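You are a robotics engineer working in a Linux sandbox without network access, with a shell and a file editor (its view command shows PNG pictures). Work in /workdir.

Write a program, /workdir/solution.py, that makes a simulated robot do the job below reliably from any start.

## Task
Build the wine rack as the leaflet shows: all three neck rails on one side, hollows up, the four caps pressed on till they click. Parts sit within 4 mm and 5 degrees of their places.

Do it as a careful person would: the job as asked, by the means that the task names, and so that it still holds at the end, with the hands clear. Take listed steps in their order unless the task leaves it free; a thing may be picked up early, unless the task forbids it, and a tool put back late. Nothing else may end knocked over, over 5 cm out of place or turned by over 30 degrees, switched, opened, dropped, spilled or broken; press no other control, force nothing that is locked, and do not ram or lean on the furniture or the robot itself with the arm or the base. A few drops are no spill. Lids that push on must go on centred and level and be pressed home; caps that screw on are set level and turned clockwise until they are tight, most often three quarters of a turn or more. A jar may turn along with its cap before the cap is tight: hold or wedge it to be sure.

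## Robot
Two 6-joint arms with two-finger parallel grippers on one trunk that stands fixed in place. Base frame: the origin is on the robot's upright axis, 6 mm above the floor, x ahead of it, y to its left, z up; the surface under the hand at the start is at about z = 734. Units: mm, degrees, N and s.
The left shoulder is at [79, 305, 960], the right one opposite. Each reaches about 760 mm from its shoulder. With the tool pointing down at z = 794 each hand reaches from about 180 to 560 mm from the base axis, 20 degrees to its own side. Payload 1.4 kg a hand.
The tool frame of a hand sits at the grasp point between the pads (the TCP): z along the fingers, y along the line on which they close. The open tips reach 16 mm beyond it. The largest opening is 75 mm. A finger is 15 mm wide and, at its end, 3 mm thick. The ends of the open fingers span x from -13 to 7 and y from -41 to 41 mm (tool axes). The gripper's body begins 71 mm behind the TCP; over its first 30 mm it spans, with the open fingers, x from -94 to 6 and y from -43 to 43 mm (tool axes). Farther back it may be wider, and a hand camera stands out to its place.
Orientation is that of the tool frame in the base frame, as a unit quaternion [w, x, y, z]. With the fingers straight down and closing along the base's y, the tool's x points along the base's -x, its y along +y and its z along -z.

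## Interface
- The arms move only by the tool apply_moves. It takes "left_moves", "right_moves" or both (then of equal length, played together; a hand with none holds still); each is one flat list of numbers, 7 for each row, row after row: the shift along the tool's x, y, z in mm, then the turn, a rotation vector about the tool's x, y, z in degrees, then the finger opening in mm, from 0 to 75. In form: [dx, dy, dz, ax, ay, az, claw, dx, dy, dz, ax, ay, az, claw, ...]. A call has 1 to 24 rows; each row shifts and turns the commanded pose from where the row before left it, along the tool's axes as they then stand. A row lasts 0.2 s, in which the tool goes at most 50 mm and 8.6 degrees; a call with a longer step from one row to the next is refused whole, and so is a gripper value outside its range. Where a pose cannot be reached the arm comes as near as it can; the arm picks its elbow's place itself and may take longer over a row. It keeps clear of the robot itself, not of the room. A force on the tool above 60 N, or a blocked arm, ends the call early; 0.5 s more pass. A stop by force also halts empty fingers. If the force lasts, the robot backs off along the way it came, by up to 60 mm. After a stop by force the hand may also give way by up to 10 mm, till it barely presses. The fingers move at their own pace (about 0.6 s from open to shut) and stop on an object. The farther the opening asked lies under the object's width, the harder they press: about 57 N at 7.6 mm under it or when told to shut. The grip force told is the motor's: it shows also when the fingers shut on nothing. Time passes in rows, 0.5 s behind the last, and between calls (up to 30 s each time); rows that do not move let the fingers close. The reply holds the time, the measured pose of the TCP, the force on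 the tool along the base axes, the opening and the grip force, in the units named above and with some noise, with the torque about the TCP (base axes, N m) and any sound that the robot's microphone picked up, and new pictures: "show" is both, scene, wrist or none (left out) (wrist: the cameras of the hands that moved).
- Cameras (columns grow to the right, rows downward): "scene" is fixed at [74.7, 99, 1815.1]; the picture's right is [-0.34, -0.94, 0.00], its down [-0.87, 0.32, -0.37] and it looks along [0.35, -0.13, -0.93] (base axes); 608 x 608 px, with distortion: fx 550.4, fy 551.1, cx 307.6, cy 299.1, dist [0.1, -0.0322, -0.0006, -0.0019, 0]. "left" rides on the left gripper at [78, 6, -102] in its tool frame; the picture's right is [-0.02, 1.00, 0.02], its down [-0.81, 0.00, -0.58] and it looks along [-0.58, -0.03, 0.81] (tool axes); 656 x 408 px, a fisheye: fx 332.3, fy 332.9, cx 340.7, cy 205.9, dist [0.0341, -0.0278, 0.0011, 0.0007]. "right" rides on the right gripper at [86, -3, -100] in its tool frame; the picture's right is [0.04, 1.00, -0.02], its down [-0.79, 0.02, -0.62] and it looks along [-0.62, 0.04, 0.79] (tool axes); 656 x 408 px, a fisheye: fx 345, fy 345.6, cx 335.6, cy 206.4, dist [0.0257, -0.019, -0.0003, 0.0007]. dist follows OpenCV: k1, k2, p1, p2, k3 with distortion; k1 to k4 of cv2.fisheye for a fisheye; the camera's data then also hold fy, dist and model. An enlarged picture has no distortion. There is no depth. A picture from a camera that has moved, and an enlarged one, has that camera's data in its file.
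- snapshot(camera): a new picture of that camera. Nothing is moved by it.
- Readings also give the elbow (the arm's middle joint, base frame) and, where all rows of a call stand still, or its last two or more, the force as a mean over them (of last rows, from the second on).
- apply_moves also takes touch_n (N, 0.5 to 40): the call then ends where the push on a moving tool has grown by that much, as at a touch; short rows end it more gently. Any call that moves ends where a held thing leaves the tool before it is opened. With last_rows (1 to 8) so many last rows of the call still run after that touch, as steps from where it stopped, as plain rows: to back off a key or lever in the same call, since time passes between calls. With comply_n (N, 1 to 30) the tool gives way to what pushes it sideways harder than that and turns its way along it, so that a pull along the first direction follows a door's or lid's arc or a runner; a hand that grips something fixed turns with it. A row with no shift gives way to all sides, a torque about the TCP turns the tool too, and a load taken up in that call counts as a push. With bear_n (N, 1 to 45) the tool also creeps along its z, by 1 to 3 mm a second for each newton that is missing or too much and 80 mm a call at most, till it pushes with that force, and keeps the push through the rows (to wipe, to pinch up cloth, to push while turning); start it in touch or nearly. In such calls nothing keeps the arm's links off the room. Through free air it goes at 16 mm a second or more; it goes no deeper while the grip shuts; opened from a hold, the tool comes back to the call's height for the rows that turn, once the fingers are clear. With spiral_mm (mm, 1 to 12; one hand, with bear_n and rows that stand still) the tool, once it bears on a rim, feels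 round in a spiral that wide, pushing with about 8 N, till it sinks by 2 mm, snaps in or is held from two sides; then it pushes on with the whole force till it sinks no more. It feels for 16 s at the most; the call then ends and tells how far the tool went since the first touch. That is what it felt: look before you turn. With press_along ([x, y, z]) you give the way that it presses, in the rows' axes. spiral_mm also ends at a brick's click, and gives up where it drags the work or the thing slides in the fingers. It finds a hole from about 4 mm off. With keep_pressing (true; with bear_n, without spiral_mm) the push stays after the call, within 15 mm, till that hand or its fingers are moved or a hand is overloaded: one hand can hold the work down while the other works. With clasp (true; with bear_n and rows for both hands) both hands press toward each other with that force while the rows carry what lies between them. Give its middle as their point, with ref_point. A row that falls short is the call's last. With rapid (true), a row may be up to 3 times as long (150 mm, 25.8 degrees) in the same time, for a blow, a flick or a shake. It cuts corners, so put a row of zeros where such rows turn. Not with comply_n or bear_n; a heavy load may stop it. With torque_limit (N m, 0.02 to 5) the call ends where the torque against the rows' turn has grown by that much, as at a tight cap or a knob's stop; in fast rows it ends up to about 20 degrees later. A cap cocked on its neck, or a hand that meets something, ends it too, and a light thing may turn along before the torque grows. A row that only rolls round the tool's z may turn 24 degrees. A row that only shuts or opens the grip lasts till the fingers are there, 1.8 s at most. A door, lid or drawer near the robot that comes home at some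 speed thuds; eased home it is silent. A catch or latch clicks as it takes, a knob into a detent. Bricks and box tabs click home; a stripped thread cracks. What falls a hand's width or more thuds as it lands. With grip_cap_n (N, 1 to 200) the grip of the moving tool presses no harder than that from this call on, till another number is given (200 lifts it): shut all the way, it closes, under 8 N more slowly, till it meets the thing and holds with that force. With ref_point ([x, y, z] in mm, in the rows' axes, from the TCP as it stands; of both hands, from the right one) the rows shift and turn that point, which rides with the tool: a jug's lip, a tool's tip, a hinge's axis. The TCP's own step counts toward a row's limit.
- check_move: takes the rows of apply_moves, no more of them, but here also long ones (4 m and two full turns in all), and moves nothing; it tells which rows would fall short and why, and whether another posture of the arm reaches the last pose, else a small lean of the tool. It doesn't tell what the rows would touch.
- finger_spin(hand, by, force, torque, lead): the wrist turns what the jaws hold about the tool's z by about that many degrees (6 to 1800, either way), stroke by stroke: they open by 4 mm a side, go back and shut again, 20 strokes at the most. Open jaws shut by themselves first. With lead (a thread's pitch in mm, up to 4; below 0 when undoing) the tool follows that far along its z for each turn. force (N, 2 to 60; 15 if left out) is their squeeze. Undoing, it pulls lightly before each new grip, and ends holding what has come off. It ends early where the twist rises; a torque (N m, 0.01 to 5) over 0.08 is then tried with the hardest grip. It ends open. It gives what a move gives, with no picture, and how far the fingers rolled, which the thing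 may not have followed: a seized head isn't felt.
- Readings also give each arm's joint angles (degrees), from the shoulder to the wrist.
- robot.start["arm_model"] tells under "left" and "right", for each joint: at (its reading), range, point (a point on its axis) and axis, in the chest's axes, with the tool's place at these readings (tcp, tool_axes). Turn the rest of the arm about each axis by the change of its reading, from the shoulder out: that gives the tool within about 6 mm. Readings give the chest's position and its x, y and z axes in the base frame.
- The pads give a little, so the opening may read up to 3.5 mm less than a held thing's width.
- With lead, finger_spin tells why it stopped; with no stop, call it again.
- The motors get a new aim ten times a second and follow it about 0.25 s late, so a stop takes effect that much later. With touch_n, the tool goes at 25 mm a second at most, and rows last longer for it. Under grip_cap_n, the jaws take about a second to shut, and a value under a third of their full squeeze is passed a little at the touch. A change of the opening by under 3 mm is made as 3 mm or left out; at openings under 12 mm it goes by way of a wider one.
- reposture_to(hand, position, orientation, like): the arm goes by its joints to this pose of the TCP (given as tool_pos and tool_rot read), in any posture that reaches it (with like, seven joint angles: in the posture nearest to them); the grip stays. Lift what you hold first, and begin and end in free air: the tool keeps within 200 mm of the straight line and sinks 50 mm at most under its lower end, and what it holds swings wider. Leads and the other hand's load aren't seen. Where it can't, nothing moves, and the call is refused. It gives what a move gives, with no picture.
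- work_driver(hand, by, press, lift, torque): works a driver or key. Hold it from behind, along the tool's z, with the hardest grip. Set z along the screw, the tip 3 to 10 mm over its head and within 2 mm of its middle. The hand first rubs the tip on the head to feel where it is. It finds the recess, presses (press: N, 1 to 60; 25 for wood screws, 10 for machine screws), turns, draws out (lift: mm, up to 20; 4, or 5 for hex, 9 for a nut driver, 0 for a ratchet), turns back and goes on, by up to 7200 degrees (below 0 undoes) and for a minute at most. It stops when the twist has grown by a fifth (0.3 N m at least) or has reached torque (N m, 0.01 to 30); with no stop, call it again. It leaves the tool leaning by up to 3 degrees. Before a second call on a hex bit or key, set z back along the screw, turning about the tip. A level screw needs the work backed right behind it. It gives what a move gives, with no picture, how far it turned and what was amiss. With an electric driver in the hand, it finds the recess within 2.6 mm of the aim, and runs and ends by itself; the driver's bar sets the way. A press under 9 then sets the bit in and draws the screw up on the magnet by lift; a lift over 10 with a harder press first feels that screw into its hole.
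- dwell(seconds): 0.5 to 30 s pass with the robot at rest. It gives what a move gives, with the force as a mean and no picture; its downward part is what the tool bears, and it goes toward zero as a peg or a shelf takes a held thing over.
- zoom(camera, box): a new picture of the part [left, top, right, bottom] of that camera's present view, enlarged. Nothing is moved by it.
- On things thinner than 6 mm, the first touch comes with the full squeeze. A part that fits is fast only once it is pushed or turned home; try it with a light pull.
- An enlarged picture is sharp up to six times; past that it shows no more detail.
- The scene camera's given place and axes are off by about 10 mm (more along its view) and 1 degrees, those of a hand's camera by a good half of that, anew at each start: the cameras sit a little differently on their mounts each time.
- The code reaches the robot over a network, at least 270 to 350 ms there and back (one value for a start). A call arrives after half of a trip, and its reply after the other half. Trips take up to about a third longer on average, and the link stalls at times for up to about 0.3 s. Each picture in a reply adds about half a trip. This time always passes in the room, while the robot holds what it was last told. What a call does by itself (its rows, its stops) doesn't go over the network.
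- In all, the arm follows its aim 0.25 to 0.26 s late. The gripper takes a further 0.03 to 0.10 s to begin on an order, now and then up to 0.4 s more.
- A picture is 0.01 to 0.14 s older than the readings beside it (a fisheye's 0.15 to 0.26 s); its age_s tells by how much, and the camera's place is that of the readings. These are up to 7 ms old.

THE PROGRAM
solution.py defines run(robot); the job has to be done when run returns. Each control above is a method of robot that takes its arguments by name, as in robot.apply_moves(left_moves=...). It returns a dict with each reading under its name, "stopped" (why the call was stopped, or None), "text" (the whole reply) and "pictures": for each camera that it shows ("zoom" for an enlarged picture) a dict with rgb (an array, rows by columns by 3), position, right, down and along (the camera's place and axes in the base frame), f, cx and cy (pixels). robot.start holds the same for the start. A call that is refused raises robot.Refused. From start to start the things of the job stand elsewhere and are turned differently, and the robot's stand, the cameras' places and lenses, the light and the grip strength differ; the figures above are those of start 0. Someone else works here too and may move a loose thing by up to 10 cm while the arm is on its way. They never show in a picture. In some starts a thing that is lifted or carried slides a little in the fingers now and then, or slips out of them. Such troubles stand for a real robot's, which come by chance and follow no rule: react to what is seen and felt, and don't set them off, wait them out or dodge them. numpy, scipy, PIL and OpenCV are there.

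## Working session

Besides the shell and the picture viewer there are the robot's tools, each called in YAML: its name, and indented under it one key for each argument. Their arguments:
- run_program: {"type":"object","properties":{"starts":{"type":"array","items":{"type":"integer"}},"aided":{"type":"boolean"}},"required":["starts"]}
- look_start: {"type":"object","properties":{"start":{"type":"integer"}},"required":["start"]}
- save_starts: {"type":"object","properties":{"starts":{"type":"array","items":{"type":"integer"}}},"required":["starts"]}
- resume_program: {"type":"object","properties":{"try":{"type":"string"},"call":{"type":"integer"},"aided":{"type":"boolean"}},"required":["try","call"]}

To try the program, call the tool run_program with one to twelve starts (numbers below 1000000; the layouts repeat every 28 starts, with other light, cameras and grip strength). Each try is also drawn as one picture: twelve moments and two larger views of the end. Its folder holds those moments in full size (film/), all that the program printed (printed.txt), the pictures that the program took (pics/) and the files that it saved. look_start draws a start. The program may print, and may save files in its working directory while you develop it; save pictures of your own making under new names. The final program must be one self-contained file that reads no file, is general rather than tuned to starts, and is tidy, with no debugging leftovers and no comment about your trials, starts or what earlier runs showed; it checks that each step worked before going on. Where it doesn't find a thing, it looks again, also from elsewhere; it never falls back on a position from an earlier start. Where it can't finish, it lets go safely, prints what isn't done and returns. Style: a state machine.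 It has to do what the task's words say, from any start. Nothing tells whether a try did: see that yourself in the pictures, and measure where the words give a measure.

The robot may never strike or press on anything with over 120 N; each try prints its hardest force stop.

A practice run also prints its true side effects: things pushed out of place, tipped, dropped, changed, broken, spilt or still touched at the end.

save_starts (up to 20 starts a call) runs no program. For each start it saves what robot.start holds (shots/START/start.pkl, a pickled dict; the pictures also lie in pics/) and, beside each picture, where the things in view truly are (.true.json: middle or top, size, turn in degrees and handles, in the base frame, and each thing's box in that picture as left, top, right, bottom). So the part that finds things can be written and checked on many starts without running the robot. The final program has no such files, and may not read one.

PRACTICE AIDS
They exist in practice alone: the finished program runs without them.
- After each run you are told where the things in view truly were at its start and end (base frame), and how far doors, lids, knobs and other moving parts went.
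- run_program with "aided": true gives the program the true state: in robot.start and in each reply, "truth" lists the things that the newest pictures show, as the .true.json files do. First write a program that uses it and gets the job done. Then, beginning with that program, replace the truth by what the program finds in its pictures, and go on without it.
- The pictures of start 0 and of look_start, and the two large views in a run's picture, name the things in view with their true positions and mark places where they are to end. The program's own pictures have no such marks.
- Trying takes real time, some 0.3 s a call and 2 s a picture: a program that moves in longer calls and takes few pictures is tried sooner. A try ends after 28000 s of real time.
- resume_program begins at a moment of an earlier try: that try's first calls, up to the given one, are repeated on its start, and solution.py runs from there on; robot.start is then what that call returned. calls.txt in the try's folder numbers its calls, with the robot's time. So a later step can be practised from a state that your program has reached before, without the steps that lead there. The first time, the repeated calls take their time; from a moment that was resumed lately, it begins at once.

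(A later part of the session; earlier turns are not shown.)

```bash
cd /workdir; cat src/80_job.py
```

```text
# ---------------------------------------------------------------- the job

# Poses from which the left hand overlooks the table: x, y, z, yaw, tilt.
SURVEY = [(260, 330, 985, 0, 0), (250, 360, 985, 60, 0), (350, 350, 980, 70, 0), (400, 340, 970, 0, 3),
          (420, 150, 980, -25, 12), (280, 130, 985, -20, 0), (340, 150, 980, -90, 0), (300, 340, 980, -80, 0)]
LOOKOUTS = {side: [tool_pose(*np.multiply(pose, (1, sign, 1, sign, 1))) for pose in SURVEY]
            for side, sign in SIDES.items()}
MAX_TROUBLES = 12       # since the last part went in
HARDEST_PRESS, LONGEST_LAG = 48, 95


def flat(pose, z):
    """The pose laid level at this height."""
    return shift(*pose[:2, 3], z) @ turn('z', heading(pose))


class Job:
    """The state machine. Each state is a method that does its step, checks it and gives the next state."""

    def __init__(self, robot):
        self.world = World({side: read_pose(robot.start, side) for side in SIDES})
        self.arms = Arms(robot, self.world)
        self.steps = leaflet()
        self.seats = sum(self.steps, [])
        self.planner = self.base = self.errand = None
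        self.last_seen, self.troubles = None, 0
        self.sorted = self.planned = self.rack_astray = False

    def run(self, state):
        while state:
            try:
                state = state()
            except (Trouble, self.arms.robot.Refused) as trouble:
                print(f'Trouble: {trouble}.')
                self.troubles += 1
                if state == self.give_up:
                    state = self.report
                else:
                    state = self.recover if self.planner and self.troubles < MAX_TROUBLES + 4 else self.give_up

    # ------------------------------------------------------------ helpers

    def view(self, side):
        view = self.arms.view(side)
        self.world.prepare(view)
        return view

    def look(self, side, part):
        """Takes a picture and fits the world to it. Tells whether the part shows where it should."""
        shares = self.world.track(self.view(side), [part, self.base])
        self.rack_astray = shares[1] < .5
        return shares[0] > .55

    def overlook(self, target):
        """Takes an empty hand to where it sees this point. Tells which hand."""
        side, pose = self.planner.lookout(target)
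        self.park(OTHER[side])
        self.travel(side, pose)
        self.arms.set_fingers(75, side)
        return side

    def confirm(self, side, part):
        """Tells whether a part shows where it should, from here or else from another place."""
        top = carry(self.world.pose(part), (0, 0, SHAPES[part.kind].size[2] * self.world.scale + 2))
        return self.look(side, part) or self.look(self.overlook(top), part)

    def travel(self, side, goal, held=None):
        self.arms.follow(side, self.planner.way(side, goal, self.arms.gap(side), held))

    def park(self, side):
        if miss(self.world.readings[side], PARKED[side]) > 20:
            self.travel(side, self.world.hand_frame(side, PARKED[side])[0])

    def reach_for(self, side, part, grip):
        """Brings the open hand before a part. Tells whether it is still there."""
        self.arms.set_fingers(opening_for(part.kind, self.world.scale), side)
        self.travel(side, backed_off(self.world.pose(part) @ grip, 50, part.kind in BY_PEG))
        return self.look(side, part)

    def straddle(self, side, part, grip):
        """Brings the fingers to either side of a part; leaning ones look again, and close in to stay off the table."""
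        def before(distance):
            return backed_off(self.world.pose(part) @ grip, distance, part.kind in BY_PEG)

        arms, lean = self.arms, lean_of(grip)
        arms.steer(side, before(50), 4)
        arms.steer(side, before(36), 2)
        if lean > 1:
            if not self.look(side, part):
                raise Trouble(f'the {part.kind} does not show between the fingers')
            arms.steer(side, before(30), 1.5)
            arms.steer(side, before(17), 2)
        arms.steer(side, before(5), 2)
        if lean > 1:
            _, width, _, top = np.multiply(HOLDS[part.kind], self.world.scale)
            arms.set_fingers(width + 4 + top * lean / 100, side)
        arms.steer(side, before(0))

    def goal(self):
        """The pose in which the errand leaves its part."""
        errand = self.errand
        return (self.planner.seat_pose(errand.seat) if errand.spot is None else errand.spot) @ errand.turn

    def over_goal(self, height):
        """The pose of the hand that holds the part so high over its goal."""
        return shift(z=height) @ self.goal() @ self.world.grip(self.errand.part)

    def height(self):
        return self.world.pose(self.errand.part)[2, 3] - self.goal()[2, 3]

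    def holding(self):
        return self.arms.gap(self.errand.side) > .7 * HOLDS[self.errand.part.kind][1]

    def lose(self, part):
        """Lets go of a part that is not where it should be, and forgets its place."""
        self.arms.set_fingers(opening_for(part.kind, self.world.scale), self.errand.side)
        self.last_seen, self.planned = self.world.pose(part)[:2, 3], not self.planner.slide
        self.world.parts.remove(part)
        return self.choose

    # ------------------------------------------------------------ states

    def survey(self):
        arms, world, views = self.arms, self.world, []
        arms.send({'right': between(arms.command['right'], PARKED['right'], 40)})
        for side in SIDES:
            for pose in LOOKOUTS[side]:
                arms.send({side: between(arms.command[side], pose, 40)})
                views.append(arms.view(side))
            for pose in (LOOKOUTS[side][0], PARKED[side]):
                arms.send({side: between(arms.command[side], pose, 40)})
        readings = dict(world.readings)
        calibrate_cameras(world, views)
        self.base = find_base(world, views)
        if not self.base:
            raise Trouble('the base does not show')
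        self.planner = Planner(world, find_parts(world, views), self.steps)
        for view in views:
            world.observe(view)
        for side in SIDES:
            world.moved(side, readings[side])
        return self.choose

    def plan(self):
        if not self.sorted:
            sort_uprights(self.world)
        if not any(seat.part for seat in self.seats):
            self.planner.plan_slide()
        self.sorted = self.planned = True
        return self.choose

    def choose(self):
        planner, self.errand = self.planner, None
        if not planner.open_seats() or self.troubles >= MAX_TROUBLES:
            return self.finish
        if self.rack_astray:
            return self.find_rack
        if lacking(self.world, KIT):
            return self.search
        if not self.planned:
            return self.plan
        if planner.slide and not planner.slide.blockers:
            return self.slide_base
        self.errand = planner.clear_away(planner.slide.blockers[0]) if planner.slide else planner.next_errand()
        if not self.errand:
            raise Trouble('no part can be brought to its place')
        return self.reach

    def slide_base(self):
        arms, world, base, slide = self.arms, self.world, self.base, self.planner.slide
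        self.park('right')
        for side in SIDES:
            if not self.reach_for(side, base, slide.grips[side]) or miss(world.pose(base), slide.sweep[0]) > 25:
                raise Trouble('the base is not where it was')
            self.straddle(side, base, slide.grips[side])
        arms.set_fingers(0, *SIDES)
        if min(map(arms.gap, SIDES)) < PEG_RADIUS:
            raise Trouble('the fingers missed a peg of the base')
        poses = np.array(between(world.pose(base), flat(slide.sweep[-1], world.table), 8))
        arms.send({side: arms.reading_at(side, poses @ slide.grips[side]) for side in SIDES})
        arms.relax(*SIDES)
        arms.set_fingers(opening_for('base', world.scale), *SIDES)
        world.lay(base, poses[-1], 6 * ON_TABLE)
        self.planner.slide = None
        for side in SIDES:
            arms.move(side, shift(z=50) @ world.hand(side))
            self.look(side, base)
        self.park('right')
        return self.choose

    def reach(self):
        side, part = self.errand.side, self.errand.part
        planned = self.world.pose(part)
        self.park(OTHER[side])
        if not self.reach_for(side, part, self.errand.grip):
            return self.lose(part)
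        return self.choose if self.rack_astray or norm((self.world.pose(part) - planned)[:3, 3]) > 8 else self.grasp

    def grasp(self):
        arms, world, side, part, grip = self.arms, self.world, self.errand.side, self.errand.part, self.errand.grip
        self.straddle(side, part, grip)
        arms.set_fingers(0, side)
        if not self.holding():
            raise Trouble(f'the fingers missed the {part.kind}')
        down = world.hand(side)
        world.attach(part, side, inv(squared(part.kind, inv(world.pose(part)) @ down)))
        world.loosen(part, np.array([1, .3, 1, .5, 1, .5]) + lean_of(grip) / 10, down)
        arms.move(side, shift(z=HOVER) @ down, 6)
        if not self.look(side, part):
            arms.move(side, down, 3)
            return self.lose(part)
        if part.kind in BY_PEG:
            arms.move(side, shift(z=40) @ down, 6)
        return self.carry

    def carry(self):
        errand, planner = self.errand, self.planner
        self.travel(errand.side, self.over_goal(planner.seat_lift(errand.seat) if errand.spot is None else HOVER), errand.part)
        if not self.look(errand.side, errand.part) or self.rack_astray and errand.spot is None:
            raise Trouble(f'the {errand.part.kind} or the rack does not show where it should')
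        return self.insert if errand.spot is None else self.set_down

    def set_down(self):
        side = self.errand.side
        self.arms.steer(side, self.over_goal(5))
        self.arms.move(side, self.over_goal(-1.5), 3)
        return self.release

    def insert(self):
        arms, world, side, part, seat = self.arms, self.world, self.errand.side, self.errand.part, self.errand.seat
        top = seat.depth * world.scale
        arms.steer(side, self.over_goal(top + 7), 3)
        arms.steer(side, self.over_goal(top + 3), 1.5)
        if not self.look(side, part) or self.rack_astray:
            raise Trouble(f'the {seat.kind} does not show over its place')
        arms.steer(side, self.over_goal(top + 2))
        lag, arms.clicked = inv(world.readings[side]) @ arms.command[side], False
        for height in np.linspace(top - 7, -2, round(top / 12) + (seat.kind != 'cap')):
            goal = arms.reading_at(side, self.over_goal(height)) @ lag
            arms.send({side: between(arms.command[side], goal, 3)})
            if self.height() > min(height + 8, top - 3) and arms.force(side)[2] > 7:
                raise Trouble(f'the {seat.kind} does not go on')
        return self.press if seat.kind == 'cap' else self.release

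    def press(self):
        arms, side = self.arms, self.errand.side
        eased = shift(z=-np.clip(self.height(), 0, 3)) @ arms.command[side]
        for _ in range(16):
            if arms.clicked or arms.force(side)[2] > HARDEST_PRESS or arms.lag(side) > LONGEST_LAG or self.height() < -25:
                break
            arms.bear_down(side, 4)
        arms.send({side: between(arms.command[side], eased, 5)})
        if not arms.clicked:
            raise Trouble('the cap did not click')
        return self.release

    def release(self):
        arms, world, side, part, seat = self.arms, self.world, self.errand.side, self.errand.part, self.errand.seat
        seated = self.errand.spot is None
        if seated and not arms.clicked:
            if not self.look(side, part) or norm((world.pose(part) - self.goal())[:3, 3]) > 3.5:
                raise Trouble(f'the {part.kind} is not in its place')
        arms.relax(side)
        arms.set_fingers(max(arms.gap(side) + 8, opening_for(part.kind, world.scale)), side)
        arms.clicked = False
        if seated:
            world.attach(part, self.base, seat.anchor @ self.errand.turn)
            world.loosen(part, (.3, .3, 1, .2, .2, .1))
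            seat.part = part
        else:
            world.lay(part, flat(world.pose(part), world.table), 2 * ON_TABLE)
            if self.planner.slide and part in self.planner.slide.blockers:
                self.planner.slide.blockers.remove(part)
        return self.withdraw

    def withdraw(self):
        side, part, seated = self.errand.side, self.errand.part, self.errand.spot is None
        self.arms.move(side, backed_off(self.world.hand(side), 25, seated or part.kind in BY_PEG))
        if not self.confirm(side, part):
            self.errand.seat.part = None
            return self.lose(part)
        if seated:
            self.troubles = 0
        return self.choose

    def recover(self):
        """Stops all pushing. A part that is still held is tried again, and now and then put down to be taken anew."""
        arms, world, errand = self.arms, self.world, self.errand
        arms.relax(*SIDES)
        if not errand:
            for side in SIDES:
                if arms.opening[side] == 0:
                    arms.set_fingers(opening_for('base', world.scale), side)
                    self.rack_astray = True
            self.planned = False
            return self.choose
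        side, part = errand.side, errand.part
        part.troubles += 1
        if arms.opening[side] > 0 and part.holder != side:
            return self.choose
        if part.holder != side or not self.holding():
            return self.lose(part)
        if arms.clicked:
            return self.release
        if errand.spot is None and norm((world.pose(part) - self.goal())[:2, 3]) < 15:
            for _ in range(3):
                rise = self.planner.seat_lift(errand.seat) - self.height()
                if rise > 4:
                    arms.move(side, shift(z=rise) @ world.hand(side), 4)
        self.look(side, part)
        if part.troubles % 3 == 0 or self.troubles >= MAX_TROUBLES or self.rack_astray:
            self.errand = self.planner.detour(part, errand.seat) or errand
        return self.carry

    def find_rack(self):
        """Looks at the rack from new places till it has shown twice where it is thought to be."""
        world, base, sightings = self.world, self.base, 0
        for _ in range(6):
            before = world.pose(base)
            view = self.view(self.overlook(carry(before, (0, 0, BOARD + RAIL))))
            sightings = (sightings + 1) * (world.track(view, [base])[0] > .6)
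            if sightings == 2:
                self.rack_astray = self.planned = False
                return self.choose
            if not sightings:
                empty = copy.copy(world)
                empty.parts = [part for part in world.parts[1:] if part.holder == 'table']
                pose = guess_base(empty, view)[1]
                world.lay(base, pose @ turn('z', 180 * (pose[:3, 0] @ before[:3, 0] < 0)), 8 * ON_TABLE)
                if world.observe(view)[base][1] < .5:
                    world.lay(base, flat(before, world.table), 8 * ON_TABLE)
        raise Trouble('the rack is not to be seen')

    def search(self):
        """Looks for lacking parts wherever bare table hasn't shown yet, at first near where one was last seen."""
        world, room, views = self.world, self.planner.room, []
        points = np.dstack([MAP, np.full(MAP.shape[:2], world.table + 10)])
        likely = (room.rim > 0) & (room.tall > 0) & (MAP[..., 0] > 150) & (world.distance(points, world.resting()) > 10)
        for radius in np.geomspace(20, 300, 10):
            cover = cover_map(world, views, 4) if views else np.nan
            weight = likely * np.where(room.holder > 0, np.nan_to_num(cover, nan=.1), .02)
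            if self.last_seen is not None:
                weight *= np.exp(-norm(MAP - self.last_seen) / radius)
            target = world.random.choice(points.reshape(-1, 3), p=weight.ravel() / weight.sum())
            try:
                views.append(self.view(self.overlook(target)))
            except Trouble:
                self.arms.relax(*SIDES)
                continue
            world.observe(views[-1])
            if len(views) > 1:
                find_parts(world, views, room)
            if not lacking(world, KIT):
                return self.choose
        self.troubles += MAX_TROUBLES // 2
        raise Trouble('a part is not to be seen')

    def finish(self):
        for side in SIDES:
            self.park(side)
        return self.report

    def give_up(self):
        """Lowers whatever is still held till it rests on something, and lets go of it."""
        arms, world = self.arms, self.world
        arms.relax(*SIDES)
        for side in SIDES:
            if arms.opening[side] == 0:
                while arms.lag(side) < FREE_LAG and world.hand(side)[2, 3] > world.table + 18:
                    arms.move(side, shift(z=-6) @ world.hand(side))
                arms.set_fingers(arms.gap(side) + 16, side)
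                arms.move(side, shift(z=60) @ world.hand(side))
        return self.report

    def report(self):
        empty = Counter(seat.kind for seat in self.seats if not seat.part)
        print('Not fitted: ' + ', '.join(f'{n} x {kind}' for kind, n in empty.items()) if empty else 'The rack is built.')


def run(robot):
    job = Job(robot)
    job.run(job.survey)
```

```bash
cd /workdir; cat src/00_head.py src/10_geometry.py src/20_shapes.py src/70_arms.py
```

```text
"""Builds the wine rack of the leaflet with two soft arms and their hand cameras.

Outlines of the parts are fitted to the hand cameras' pictures. One Kalman filter holds
the places of all parts together with the errors of the arms' own readings, so every
picture sharpens both. A state machine (Job) works through the leaflet part by part.
Units are mm, degrees and N; poses are 4 x 4 matrices in the robot's base frame.
"""
import copy
import itertools
from collections import Counter
from dataclasses import dataclass
from functools import cached_property

import cv2
import numpy as np
from scipy import ndimage
from scipy.optimize import linear_sum_assignment
from scipy.sparse.csgraph import dijkstra
from scipy.spatial.transform import Rotation
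# ---------------------------------------------------------------- rigid motions

X, Y, Z = np.eye(3)
RAD = np.pi / 180
inv = np.linalg.inv


def norm(v):
    return np.linalg.norm(v, axis=-1)


def unit(v):
    return v / (norm(v)[..., None] + 1e-12)


def wrap(angle):
    return (angle + 180) % 360 - 180


def shift(x=0., y=0., z=0.):
    """Translation; arrays give a stack of poses."""
    p = np.stack(np.broadcast_arrays(x, y, z), -1)
    T = np.tile(np.eye(4), p.shape[:-1] + (1, 1))
    T[..., :3, 3] = p
    return T


def turn(axis, angle):
    """Rotation about 'x', 'y' or 'z'; an array of angles gives a stack of poses."""
    i, j = {'x': (1, 2), 'y': (2, 0), 'z': (0, 1)}[axis]
    c, s = np.cos(np.radians(angle)), np.sin(np.radians(angle))
    T = np.tile(np.eye(4), np.shape(angle) + (1, 1))
    T[..., i, i], T[..., i, j], T[..., j, i], T[..., j, j] = c, -s, s, c
    return T


def twist(v):
    """Pose from a shift and a rotation vector."""
    T = shift(*v[:3])
    T[:3, :3] = Rotation.from_rotvec(v[3:], degrees=True).as_matrix()
    return T


def untwist(T):
    return np.r_[T[:3, 3], Rotation.from_matrix(T[:3, :3]).as_rotvec(degrees=True)]


def carry(T, points):
    """The points moved by a pose, or by each of a stack of poses."""
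    origin = T[:3, 3] if T.ndim == 2 else T[..., None, :3, 3]
    return np.asarray(points, float) @ np.swapaxes(T[..., :3, :3], -1, -2) + origin


def between(a, b, step):
    """Poses on the straight way from a (left out) to b, at most step mm or step / 5 degrees apart."""
    motion = untwist(inv(a) @ b)
    n = int(max(norm(motion[:3]), 5 * norm(motion[3:])) / step) + 1
    return [a @ twist(motion * (i + 1) / n) for i in range(n)]


def heading(T):
    return np.degrees(np.arctan2(T[..., 1, 0], T[..., 0, 0]))


def scaled(T, scale):
    return shift(*(scale - 1) * T[:3, 3]) @ T


def adjoint(T):
    """Maps a small motion in the frame T (mm, degrees) to a screw of the base frame."""
    R, A = T[:3, :3], np.zeros((6, 6))
    A[:3, :3], A[3:, 3:] = R, R * RAD
    A[:3, 3:] = np.cross(T[:3, 3], R.T).T * RAD
    return A


def grid(*axes):
    """All combinations of the given values, as one flat array for each axis."""
    return [a.ravel() for a in np.meshgrid(*axes, indexing='ij')]


def in_batches(function, items, size):
    """Applies a function to an array bit by bit, which saves memory."""
    return np.concatenate([[]] + [function(items[i:i + size]) for i in range(0, len(items), size)])


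# ---------------------------------------------------------------- arm kinematics

SIDES, OTHER = {'left': 1, 'right': -1}, {'left': 'right', 'right': 'left'}
FOOT = {side: np.array([60., 300 * sign, 960]) for side, sign in SIDES.items()}
SHOULDER, UPPER_ARM, FOREARM, CRANK, WRIST = 20., 264., 252.24, 13.76, 74.
TOOL = np.array([44., 0, 166.3])
JOINT_LOW = np.array([-148., -88, 27, -88, -88, -118])
JOINT_HIGH = np.array([148., 118, 175, 88, 88, 118])
LINK_WEIGHTS = np.array([13.7, 9.8, 4.9, 9.8])
JOINT_TRAVEL = np.array([7, 7, 6, 4, 3, 2])     # about how many mm a degree of each joint moves the hand


def joints_for(side, T):
    """Joint angles that put the tool at T; NaN where the arm is too short."""
    wrist = T[..., :3, 3] - T[..., :3, :3] @ TOOL - FOOT[side]
    azimuth = np.degrees(np.arctan2(wrist[..., 1], wrist[..., 0]))
    L = turn('z', -azimuth) @ T
    pitch = np.arctan2(L[..., 0, 2], L[..., 2, 2]) % (2 * np.pi)
    c, s = np.cos(pitch), np.sin(pitch)
    sway = np.arcsin(np.clip(L[..., 1, 2], -1, 1))
    roll = np.arctan2(s * L[..., 2, 1] - c * L[..., 0, 1], c * L[..., 0, 0] - s * L[..., 2, 0])
    r, z = norm(wrist[..., :2]) - SHOULDER - WRIST * s, wrist[..., 2] - WRIST * c
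    cosine = (r * r + z * z - UPPER_ARM ** 2 - FOREARM ** 2) / (2 * UPPER_ARM * FOREARM)
    bend = np.arccos(np.where(np.abs(cosine) <= 1, cosine, np.nan))
    lift = np.arctan2(r, z) - np.arctan2(FOREARM * np.sin(bend), UPPER_ARM + FOREARM * np.cos(bend))
    elbow = bend + CRANK * RAD
    return np.degrees(np.stack([azimuth * RAD, lift, elbow, pitch - lift - elbow, -sway, roll], -1))


def links_at(side, q):
    """The frames of the six joints and of the tool for the joint angles q."""
    q = np.moveaxis(q, -1, 0)
    steps = [shift(*FOOT[side]) @ turn('z', q[0]), shift(SHOULDER) @ turn('y', q[1]),
             shift(z=UPPER_ARM) @ turn('y', q[2] - CRANK), shift(z=FOREARM) @ turn('y', q[3] + CRANK),
             shift(z=WRIST) @ turn('x', q[4]), turn('z', q[5]), shift(*TOOL)]
    return list(itertools.accumulate(steps, np.matmul))


def joint_axes(links):
    """A point on the axis of each joint, and the directions of these axes."""
    return (np.array([T[..., :3, 3] for T in links[:6]]),
            np.array([T[..., :3, i] for T, i in zip(links, (2, 1, 1, 1, 0, 2))]))


def weight_torques(side, q):
    """What the arm's own weight puts on joints 2 to 5, in N m."""
    points, axes = joint_axes(links_at(side, q))
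    masses = np.array([points[1:3].mean(0), points[2:4].mean(0), points[4], points[4] + 60 * axes[5]])
    levers = [np.cross(masses[j - 1:] - points[j], axes[j])[..., 2] / 1000 for j in range(1, 5)]
    return np.stack([np.tensordot(LINK_WEIGHTS[j:], lever, 1) for j, lever in enumerate(levers)], -1)


def joint_room(q):
    """Degrees left to the nearest joint limit; negative if out of reach."""
    return np.nan_to_num(np.minimum(q - JOINT_LOW, JOINT_HIGH - q).min(-1), nan=-90)


def tool_pose(x, y, z, yaw=0., tilt=0.):
    """Fingers down, the camera looking toward yaw, then the tips swung that way by tilt."""
    return shift(x, y, z) @ turn('z', yaw) @ turn('y', 180 - tilt)
# ---------------------------------------------------------------- shapes
# An edge is sampled in short pieces: [middle, direction times length, normal, normal].
# The normals are those of the two faces that meet there, times the faces' widths.

def straight_edge(a, b, normal_1, normal_2, step=6):
    a, b = np.asarray(a, float), np.asarray(b, float)
    n = max(1, round(norm(b - a) / step))
    return [[a + (i + .5) / n * (b - a), (b - a) / n, normal_1, normal_2] for i in range(n)]


def round_edge(centre, radius, normal_1, normal_2, n=18):
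    """A level circle; its normals are given as (outward, upward)."""
    spokes = turn('z', np.arange(n) * 360 / n)[:, :3, 0]
    return [[centre + radius * u, np.cross(Z, u) * 2 * np.pi * radius / n,
             normal_1[0] * u + normal_1[1] * Z, normal_2[0] * u + normal_2[1] * Z] for u in spokes]


def outside(excess):
    """Signed distance to a box, from a point's excess over it along each axis."""
    return norm(np.maximum(excess, 0)) + np.minimum(excess.max(-1), 0)


class Bar:
    """A flat-bottomed solid along x whose top follows the heights zs."""

    def __init__(self, xs, zs, width):
        self.xs, self.zs = np.array(xs, float), np.array(zs, float)
        self.low = np.array([xs[0], -width / 2, 0])
        self.high = np.array([xs[-1], width / 2, max(zs)])
        corners = np.c_[np.r_[xs[0], xs, xs[-1]], np.zeros(len(xs) + 2), np.r_[0, zs, 0]]
        sides = np.roll(corners, -1, 0) - corners
        normals, half = np.cross(sides, Y), width / 2 * Y
        self.edges = []
        for i, (corner, side, normal) in enumerate(zip(corners, sides, normals)):
            for out in (half, -half):
                self.edges += straight_edge(corner + out, corner + side + out,
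                                            unit(normal) * width, unit(out) * min(zs))
            if unit(normal) @ unit(normals[i - 1]) < .85:
                self.edges += straight_edge(corner - half, corner + half, unit(normal) * min(zs),
                                            unit(normals[i - 1]) * min(zs), 4 + width / 100)

    def hides(self, points, rays, reach):
        a, b = (self.low - points) / rays, (self.high - points) / rays
        enter = np.maximum(np.minimum(a, b).max(1), 1)
        leave = np.minimum(np.maximum(a, b).min(1), reach)
        hit = enter < leave
        inner = points[hit, None] + rays[hit, None] * np.linspace(enter[hit], leave[hit], 9).T[..., None]
        hit[hit] = (inner[..., 2] < np.interp(inner[..., 0], self.xs, self.zs)).any(1)
        return hit

    def distance(self, points):
        return outside(np.maximum(self.low - points, points - self.high))


class Rod:
    """An upright round solid with a profile of (radius, height) that narrows at the top.

    A small crease says that its circles show only where they bound it.
    """

    def __init__(self, profile, x=0, y=0, crease=1., facets=24):
        self.axis, profile = np.array([x, y, 0.]), np.array(profile, float)
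        self.radius, self.bottom, self.top = profile[:, 0].max(), profile[0, 1], profile[-1, 1]
        self.foot, self.shoulder = profile[profile[:, 0] == self.radius, 1]
        sides = np.diff(profile, axis=0)
        normals = np.vstack([[0, -20], np.c_[sides[:, 1], -sides[:, 0]], [0, profile[-1, 0]]])
        self.edges = []
        for (radius, z), below, above in zip(profile, normals, normals[1:]):
            self.edges += round_edge(self.axis + z * Z, radius, crease * below, crease * above)
        for a, b, normal in zip(profile, profile[1:], unit(normals[1:]) / 100):
            for angle in np.arange(facets) * 360 / facets:
                here, before, after = (np.array([turn('z', angle + k * 180 / facets)[:3, 0], Z])
                                       for k in (0, -1, 1))
                self.edges += straight_edge(self.axis + a @ here, self.axis + b @ here,
                                            normal @ before, normal @ after, 5)

    def hides(self, points, rays, reach):
        points = points - self.axis
        a, b = (self.foot - points[:, 2]) / rays[:, 2], (self.shoulder - points[:, 2]) / rays[:, 2]
        enter, leave = np.maximum(np.minimum(a, b), .7), np.minimum(np.maximum(a, b), reach)
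        nearest = np.clip(-(points * rays)[:, :2].sum(1) / (rays ** 2)[:, :2].sum(1), enter, leave)
        return (enter < leave) & (norm((points + rays * nearest[:, None])[:, :2]) < .98 * self.radius)

    def distance(self, points):
        z = points[..., 2]
        return outside(np.stack([norm((points - self.axis)[..., :2]) - self.radius,
                                 np.maximum(self.bottom - z, z - self.top)], -1))


class Shape:
    """A part at its nominal size; the origin is the middle of its underside."""

    def __init__(self, size, solids, holes=()):
        self.size, self.solids = np.array(size, float), solids
        self.box = np.transpose(grid((-.5, .5), (-.5, .5), (0, 1))) * size
        rims = [round_edge(np.array([x, 0, size[2] - 1.2]), 6.2, (0, 8), (0, 8)) for x in holes]
        self.edges = np.concatenate([solid.edges for solid in solids] + rims)


PEG_X, PEG_Y, PEG_RADIUS, PEG_LENGTH = 112., 80., 6., 58.
BOARD, RAIL, SLEEVE, TIE, CAP = 18., 34., 70., 12., 22.
CORNERS = [(i * PEG_X, j * PEG_Y) for i in (-1, 1) for j in (-1, 1)]


def peg(foot, x=0, y=0):
    top = foot + PEG_LENGTH
    return Rod([(PEG_RADIUS, foot), (PEG_RADIUS, top - 1.8), (PEG_RADIUS - 1.8, top)], x, y)


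def rail(radius, depth):
    """A rail with two round hollows of this radius and depth."""
    x = radius * np.sin(np.linspace(-1, 1, 11) * np.arccos(1 - depth / radius))
    z = RAIL - depth + radius - np.sqrt(radius ** 2 - x ** 2)
    bar = Bar(np.r_[-130, x - 50, x + 50, 130], np.r_[RAIL, z, z, RAIL], 22)
    return Shape((260, 22, RAIL), [bar], (-PEG_X, PEG_X))


RAILS, UPRIGHTS = ('neck rail', 'bottle rail'), ('lower upright', 'upper upright')
BARS, ROUND = (*RAILS, 'side tie'), (*UPRIGHTS, 'cap')
KIT = {'base': 1, **dict.fromkeys(RAILS, 3), **dict.fromkeys(UPRIGHTS, 4), 'side tie': 2, 'cap': 4}
SHAPES = {
    'base': Shape((270, 194, BOARD + PEG_LENGTH), [Bar((-134.5, 134.5), (17.5, 17.5), 193)]
                  + [peg(BOARD, x, y) for x, y in CORNERS]),
    'neck rail': rail(17, 10),
    'bottle rail': rail(40, 16),
    **dict.fromkeys(UPRIGHTS, Shape((22, 22, SLEEVE + PEG_LENGTH),
                                    [Rod([(10.9, 0), (10.9, SLEEVE - 1), (9.9, SLEEVE)]), peg(SLEEVE)])),
    'side tie': Shape((194, 22, TIE), [Bar((-97, 97), (TIE, TIE), 22)], (-PEG_Y, PEG_Y)),
    'cap': Shape((26, 26, CAP), [Rod([(10.6, 0), (12.75, 4), (12.75, 15), (6, CAP)], crease=.001)]),
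}


@dataclass(eq=False)
class Seat:
    """A place in the rack: its pose in the base's frame, and how far the pegs stand above that."""
    kind: str
    anchor: np.ndarray
    depth: float
    part: object = None


def leaflet():
    """The steps of the leaflet in their order, each a list of seats."""
    steps, stub = [], PEG_LENGTH - RAIL
    for tier, z in enumerate(BOARD + (RAIL + SLEEVE) * np.arange(3)):
        if tier:
            steps.append([Seat(UPRIGHTS[tier - 1], shift(x, y, z - SLEEVE), stub) for x, y in CORNERS])
        steps.append([Seat(kind, shift(0, y, z), PEG_LENGTH) for kind, y in zip(RAILS, (-PEG_Y, PEG_Y))])
    steps.append([Seat('side tie', shift(x, 0, z + RAIL) @ turn('z', 90), stub) for x in (-PEG_X, PEG_X)])
    return steps + [[Seat('cap', shift(x, y, z + RAIL + TIE), stub - TIE) for x, y in CORNERS]]


# The shelf and the pedestals that the arms stand on.
SHELF, SHELF_PLACE = Bar((-140, 156), (60, 60), 920), np.array([0, 0, 812.])
PEDESTALS = [Rod([(60, 872), (60, 1020)], *foot[:2]) for foot in FOOT.values()]

# Balls that fill the upper arm, the forearm and the wrist: x, y, z and radius in the frame of each link.
ARM_BALLS = {1: [(0, 0, z, 42) for z in (0, 53, 106, 159, 212)],
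             2: [(0, 0, 0, 50), (-25, 0, 55, 48), (-18, 0, 110, 40), (-10, 0, 160, 38), (0, 0, 210, 40)],
             3: [(0, 0, 0, 46), (0, 0, 40, 38), (-62, 0, 50, 38), (-62, 0, 78, 38)]}

# Cross-sections of a finger in the tool frame: z, front x, rear x, thickness.
FINGER = np.array([[16, 6, -5, 3], [-13.8, 6, -32, 8], [-36, 6, -60, 17], [-50, 6, -97, 23], [-90, 6, -97, 26]])


def finger_corners(sign, gap):
    """For each cross-section: inner front, inner rear, outer rear and outer front corner."""
    return np.array([[(x, sign * (gap / 2 + y), z) for x, y in ((front, 0), (rear, 0), (rear, thick), (front, thick))]
                     for z, front, rear, thick in FINGER])


def finger_edges(gap):
    """The edges that bound the fingers as their own camera sees them."""
    lines = np.array([[(5.6, 2.39, 16), (5.72, 7.67, -13.8)], [(5.72, 7.67, -13.8), (5.9, 19.35, -42)],
                      [(-2.9, -.71, 16), (-55.2, 2.47, -42)]]) + gap / 2 * Y
    return np.concatenate([straight_edge(a, b, X, -X, 3)[1:-1] for a, b in np.r_[lines, lines * (1, -1, 1)]])
# ---------------------------------------------------------------- driving the arms

JOINT_GIVE = np.array([.2, .21, .27, 3.5, 3.5, 3.5])    # degrees for each N m
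FREE_LAG, BLOCKED_LAG = 7, 13       # how far a hand trails its command: in free air at most, held up at least


class Trouble(Exception):
    """A step did not go as planned."""


def miss(a, b):
    """How far two poses are apart: mm, with a degree counting as two."""
    return norm(untwist(inv(a) @ b) * (1, 1, 1, 2, 2, 2))


class Arms:
    """Sends rows to the robot, and keeps track of what each hand was told and what it reads."""

    def __init__(self, robot, world):
        self.robot, self.world, self.reply = robot, world, robot.start
        self.command = dict(world.readings)
        self.opening = {side: 75. for side in SIDES}
        self.clicked = False

    def gap(self, side):
        return self.reply[side + '_finger_gap']

    def force(self, side):
        return np.array(self.reply.get(side + '_mean force', self.reply[side + '_force']))

    def lag(self, side):
        return miss(self.command[side], self.world.readings[side])

    def check_free(self, side):
        if self.lag(side) > BLOCKED_LAG:
            raise Trouble(f'something holds up the {side} hand')

    def send(self, paths, rest=2, **options):
        """Leads the command of each given hand through its poses, one to a row."""
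        rows = {}
        for side, poses in paths.items():
            poses = [self.command[side], *poses]
            steps = [untwist(inv(a) @ b) for a, b in zip(poses, poses[1:])] + [np.zeros(6)] * rest
            rows[side] = np.c_[steps, np.full(len(steps), self.opening[side])]
            self.command[side] = poses[-1]
        for chunk in np.array_split(np.arange(len(steps)), -(-len(steps) // 24)):
            self.reply = self.robot.apply_moves(
                **{side + '_moves': rows[side][chunk].ravel().tolist() for side in rows}, **options)
            for side in SIDES:
                self.world.moved(side, read_pose(self.reply, side))
            self.clicked |= 'snap' in self.reply['text']
            why = self.reply['stopped'] or ('out of reach' in self.reply['text'] and 'a pose was out of reach')
            if why:
                self.command.update({side: self.world.readings[side] for side in paths})
                raise Trouble(why)

    def reading_at(self, side, poses):
        """What a tool reads when it truly is at these poses."""
        q = self.world.joints(side, poses)
        if not np.isfinite(q).all():
            raise Trouble('a pose is out of reach')
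        return links_at(side, q)[6]

    def follow(self, side, postures):
        """Takes the joints through these postures, halting briefly at each."""
        rows = []
        for a, b in zip(postures, postures[1:]):
            n = int(max(np.abs(b - a) @ JOINT_TRAVEL / 32, np.abs(b - a).sum() / 8)) + 2
            rows += [*np.linspace(a, b, n + 1)[1:], b]
        poses = links_at(side, np.array(rows))[6]
        if self.lag(side) > FREE_LAG:       # a stop has left the command elsewhere
            self.command[side] = self.world.readings[side]
        self.send({side: [*between(self.command[side], poses[0], 40), *poses[1:]]})
        self.check_free(side)

    def move(self, side, goal, step=10, share=1.):
        """Moves a hand's command by a share of what is left to the goal, in rows of this step."""
        left = untwist(inv(self.world.readings[side]) @ self.reading_at(side, goal))
        self.send({side: between(self.command[side], self.command[side] @ twist(share * left), step)})

    def steer(self, side, goal, tolerance=1.2):
        """Moves through free air again and again, as the joints' friction leaves each move a little off."""
        for share in (1, 1, .7, .7, .7):
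            if miss(self.world.hand(side), goal) > tolerance:
                self.move(side, goal, share=share)
                self.check_free(side)

    def bear_down(self, side, newtons):
        """Adds to a hand's push, straight down: each joint is aimed ahead by as much as it will give."""
        reading = self.world.readings[side]
        points, axes = joint_axes(self.world.links(side, joints_for(side, reading)))
        levers = np.cross(axes, self.world.hand(side)[:3, 3] - points)[:, 2] / 1000
        aim = links_at(side, joints_for(side, self.command[side]) - JOINT_GIVE * levers * newtons)[6]
        self.send({side: between(self.command[side], aim, 3)}, rest=3)

    def relax(self, *sides):
        """Tells the hands to stay where they are, so that they stop pushing."""
        for side in sides:
            self.send({side: between(self.command[side], self.world.readings[side], 5)})

    def set_fingers(self, opening, *sides):
        if any(abs(self.opening[side] - opening) > 1 for side in sides):
            self.opening.update(dict.fromkeys(sides, float(opening)))
            self.send({side: [] for side in sides}, rest=4)

    def view(self, side):
        """What the hand's camera shows, once the arm is at rest."""
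        self.send({side: []}, show='wrist')
        return View(side, self.reply['pictures'][side], self.reply)
```

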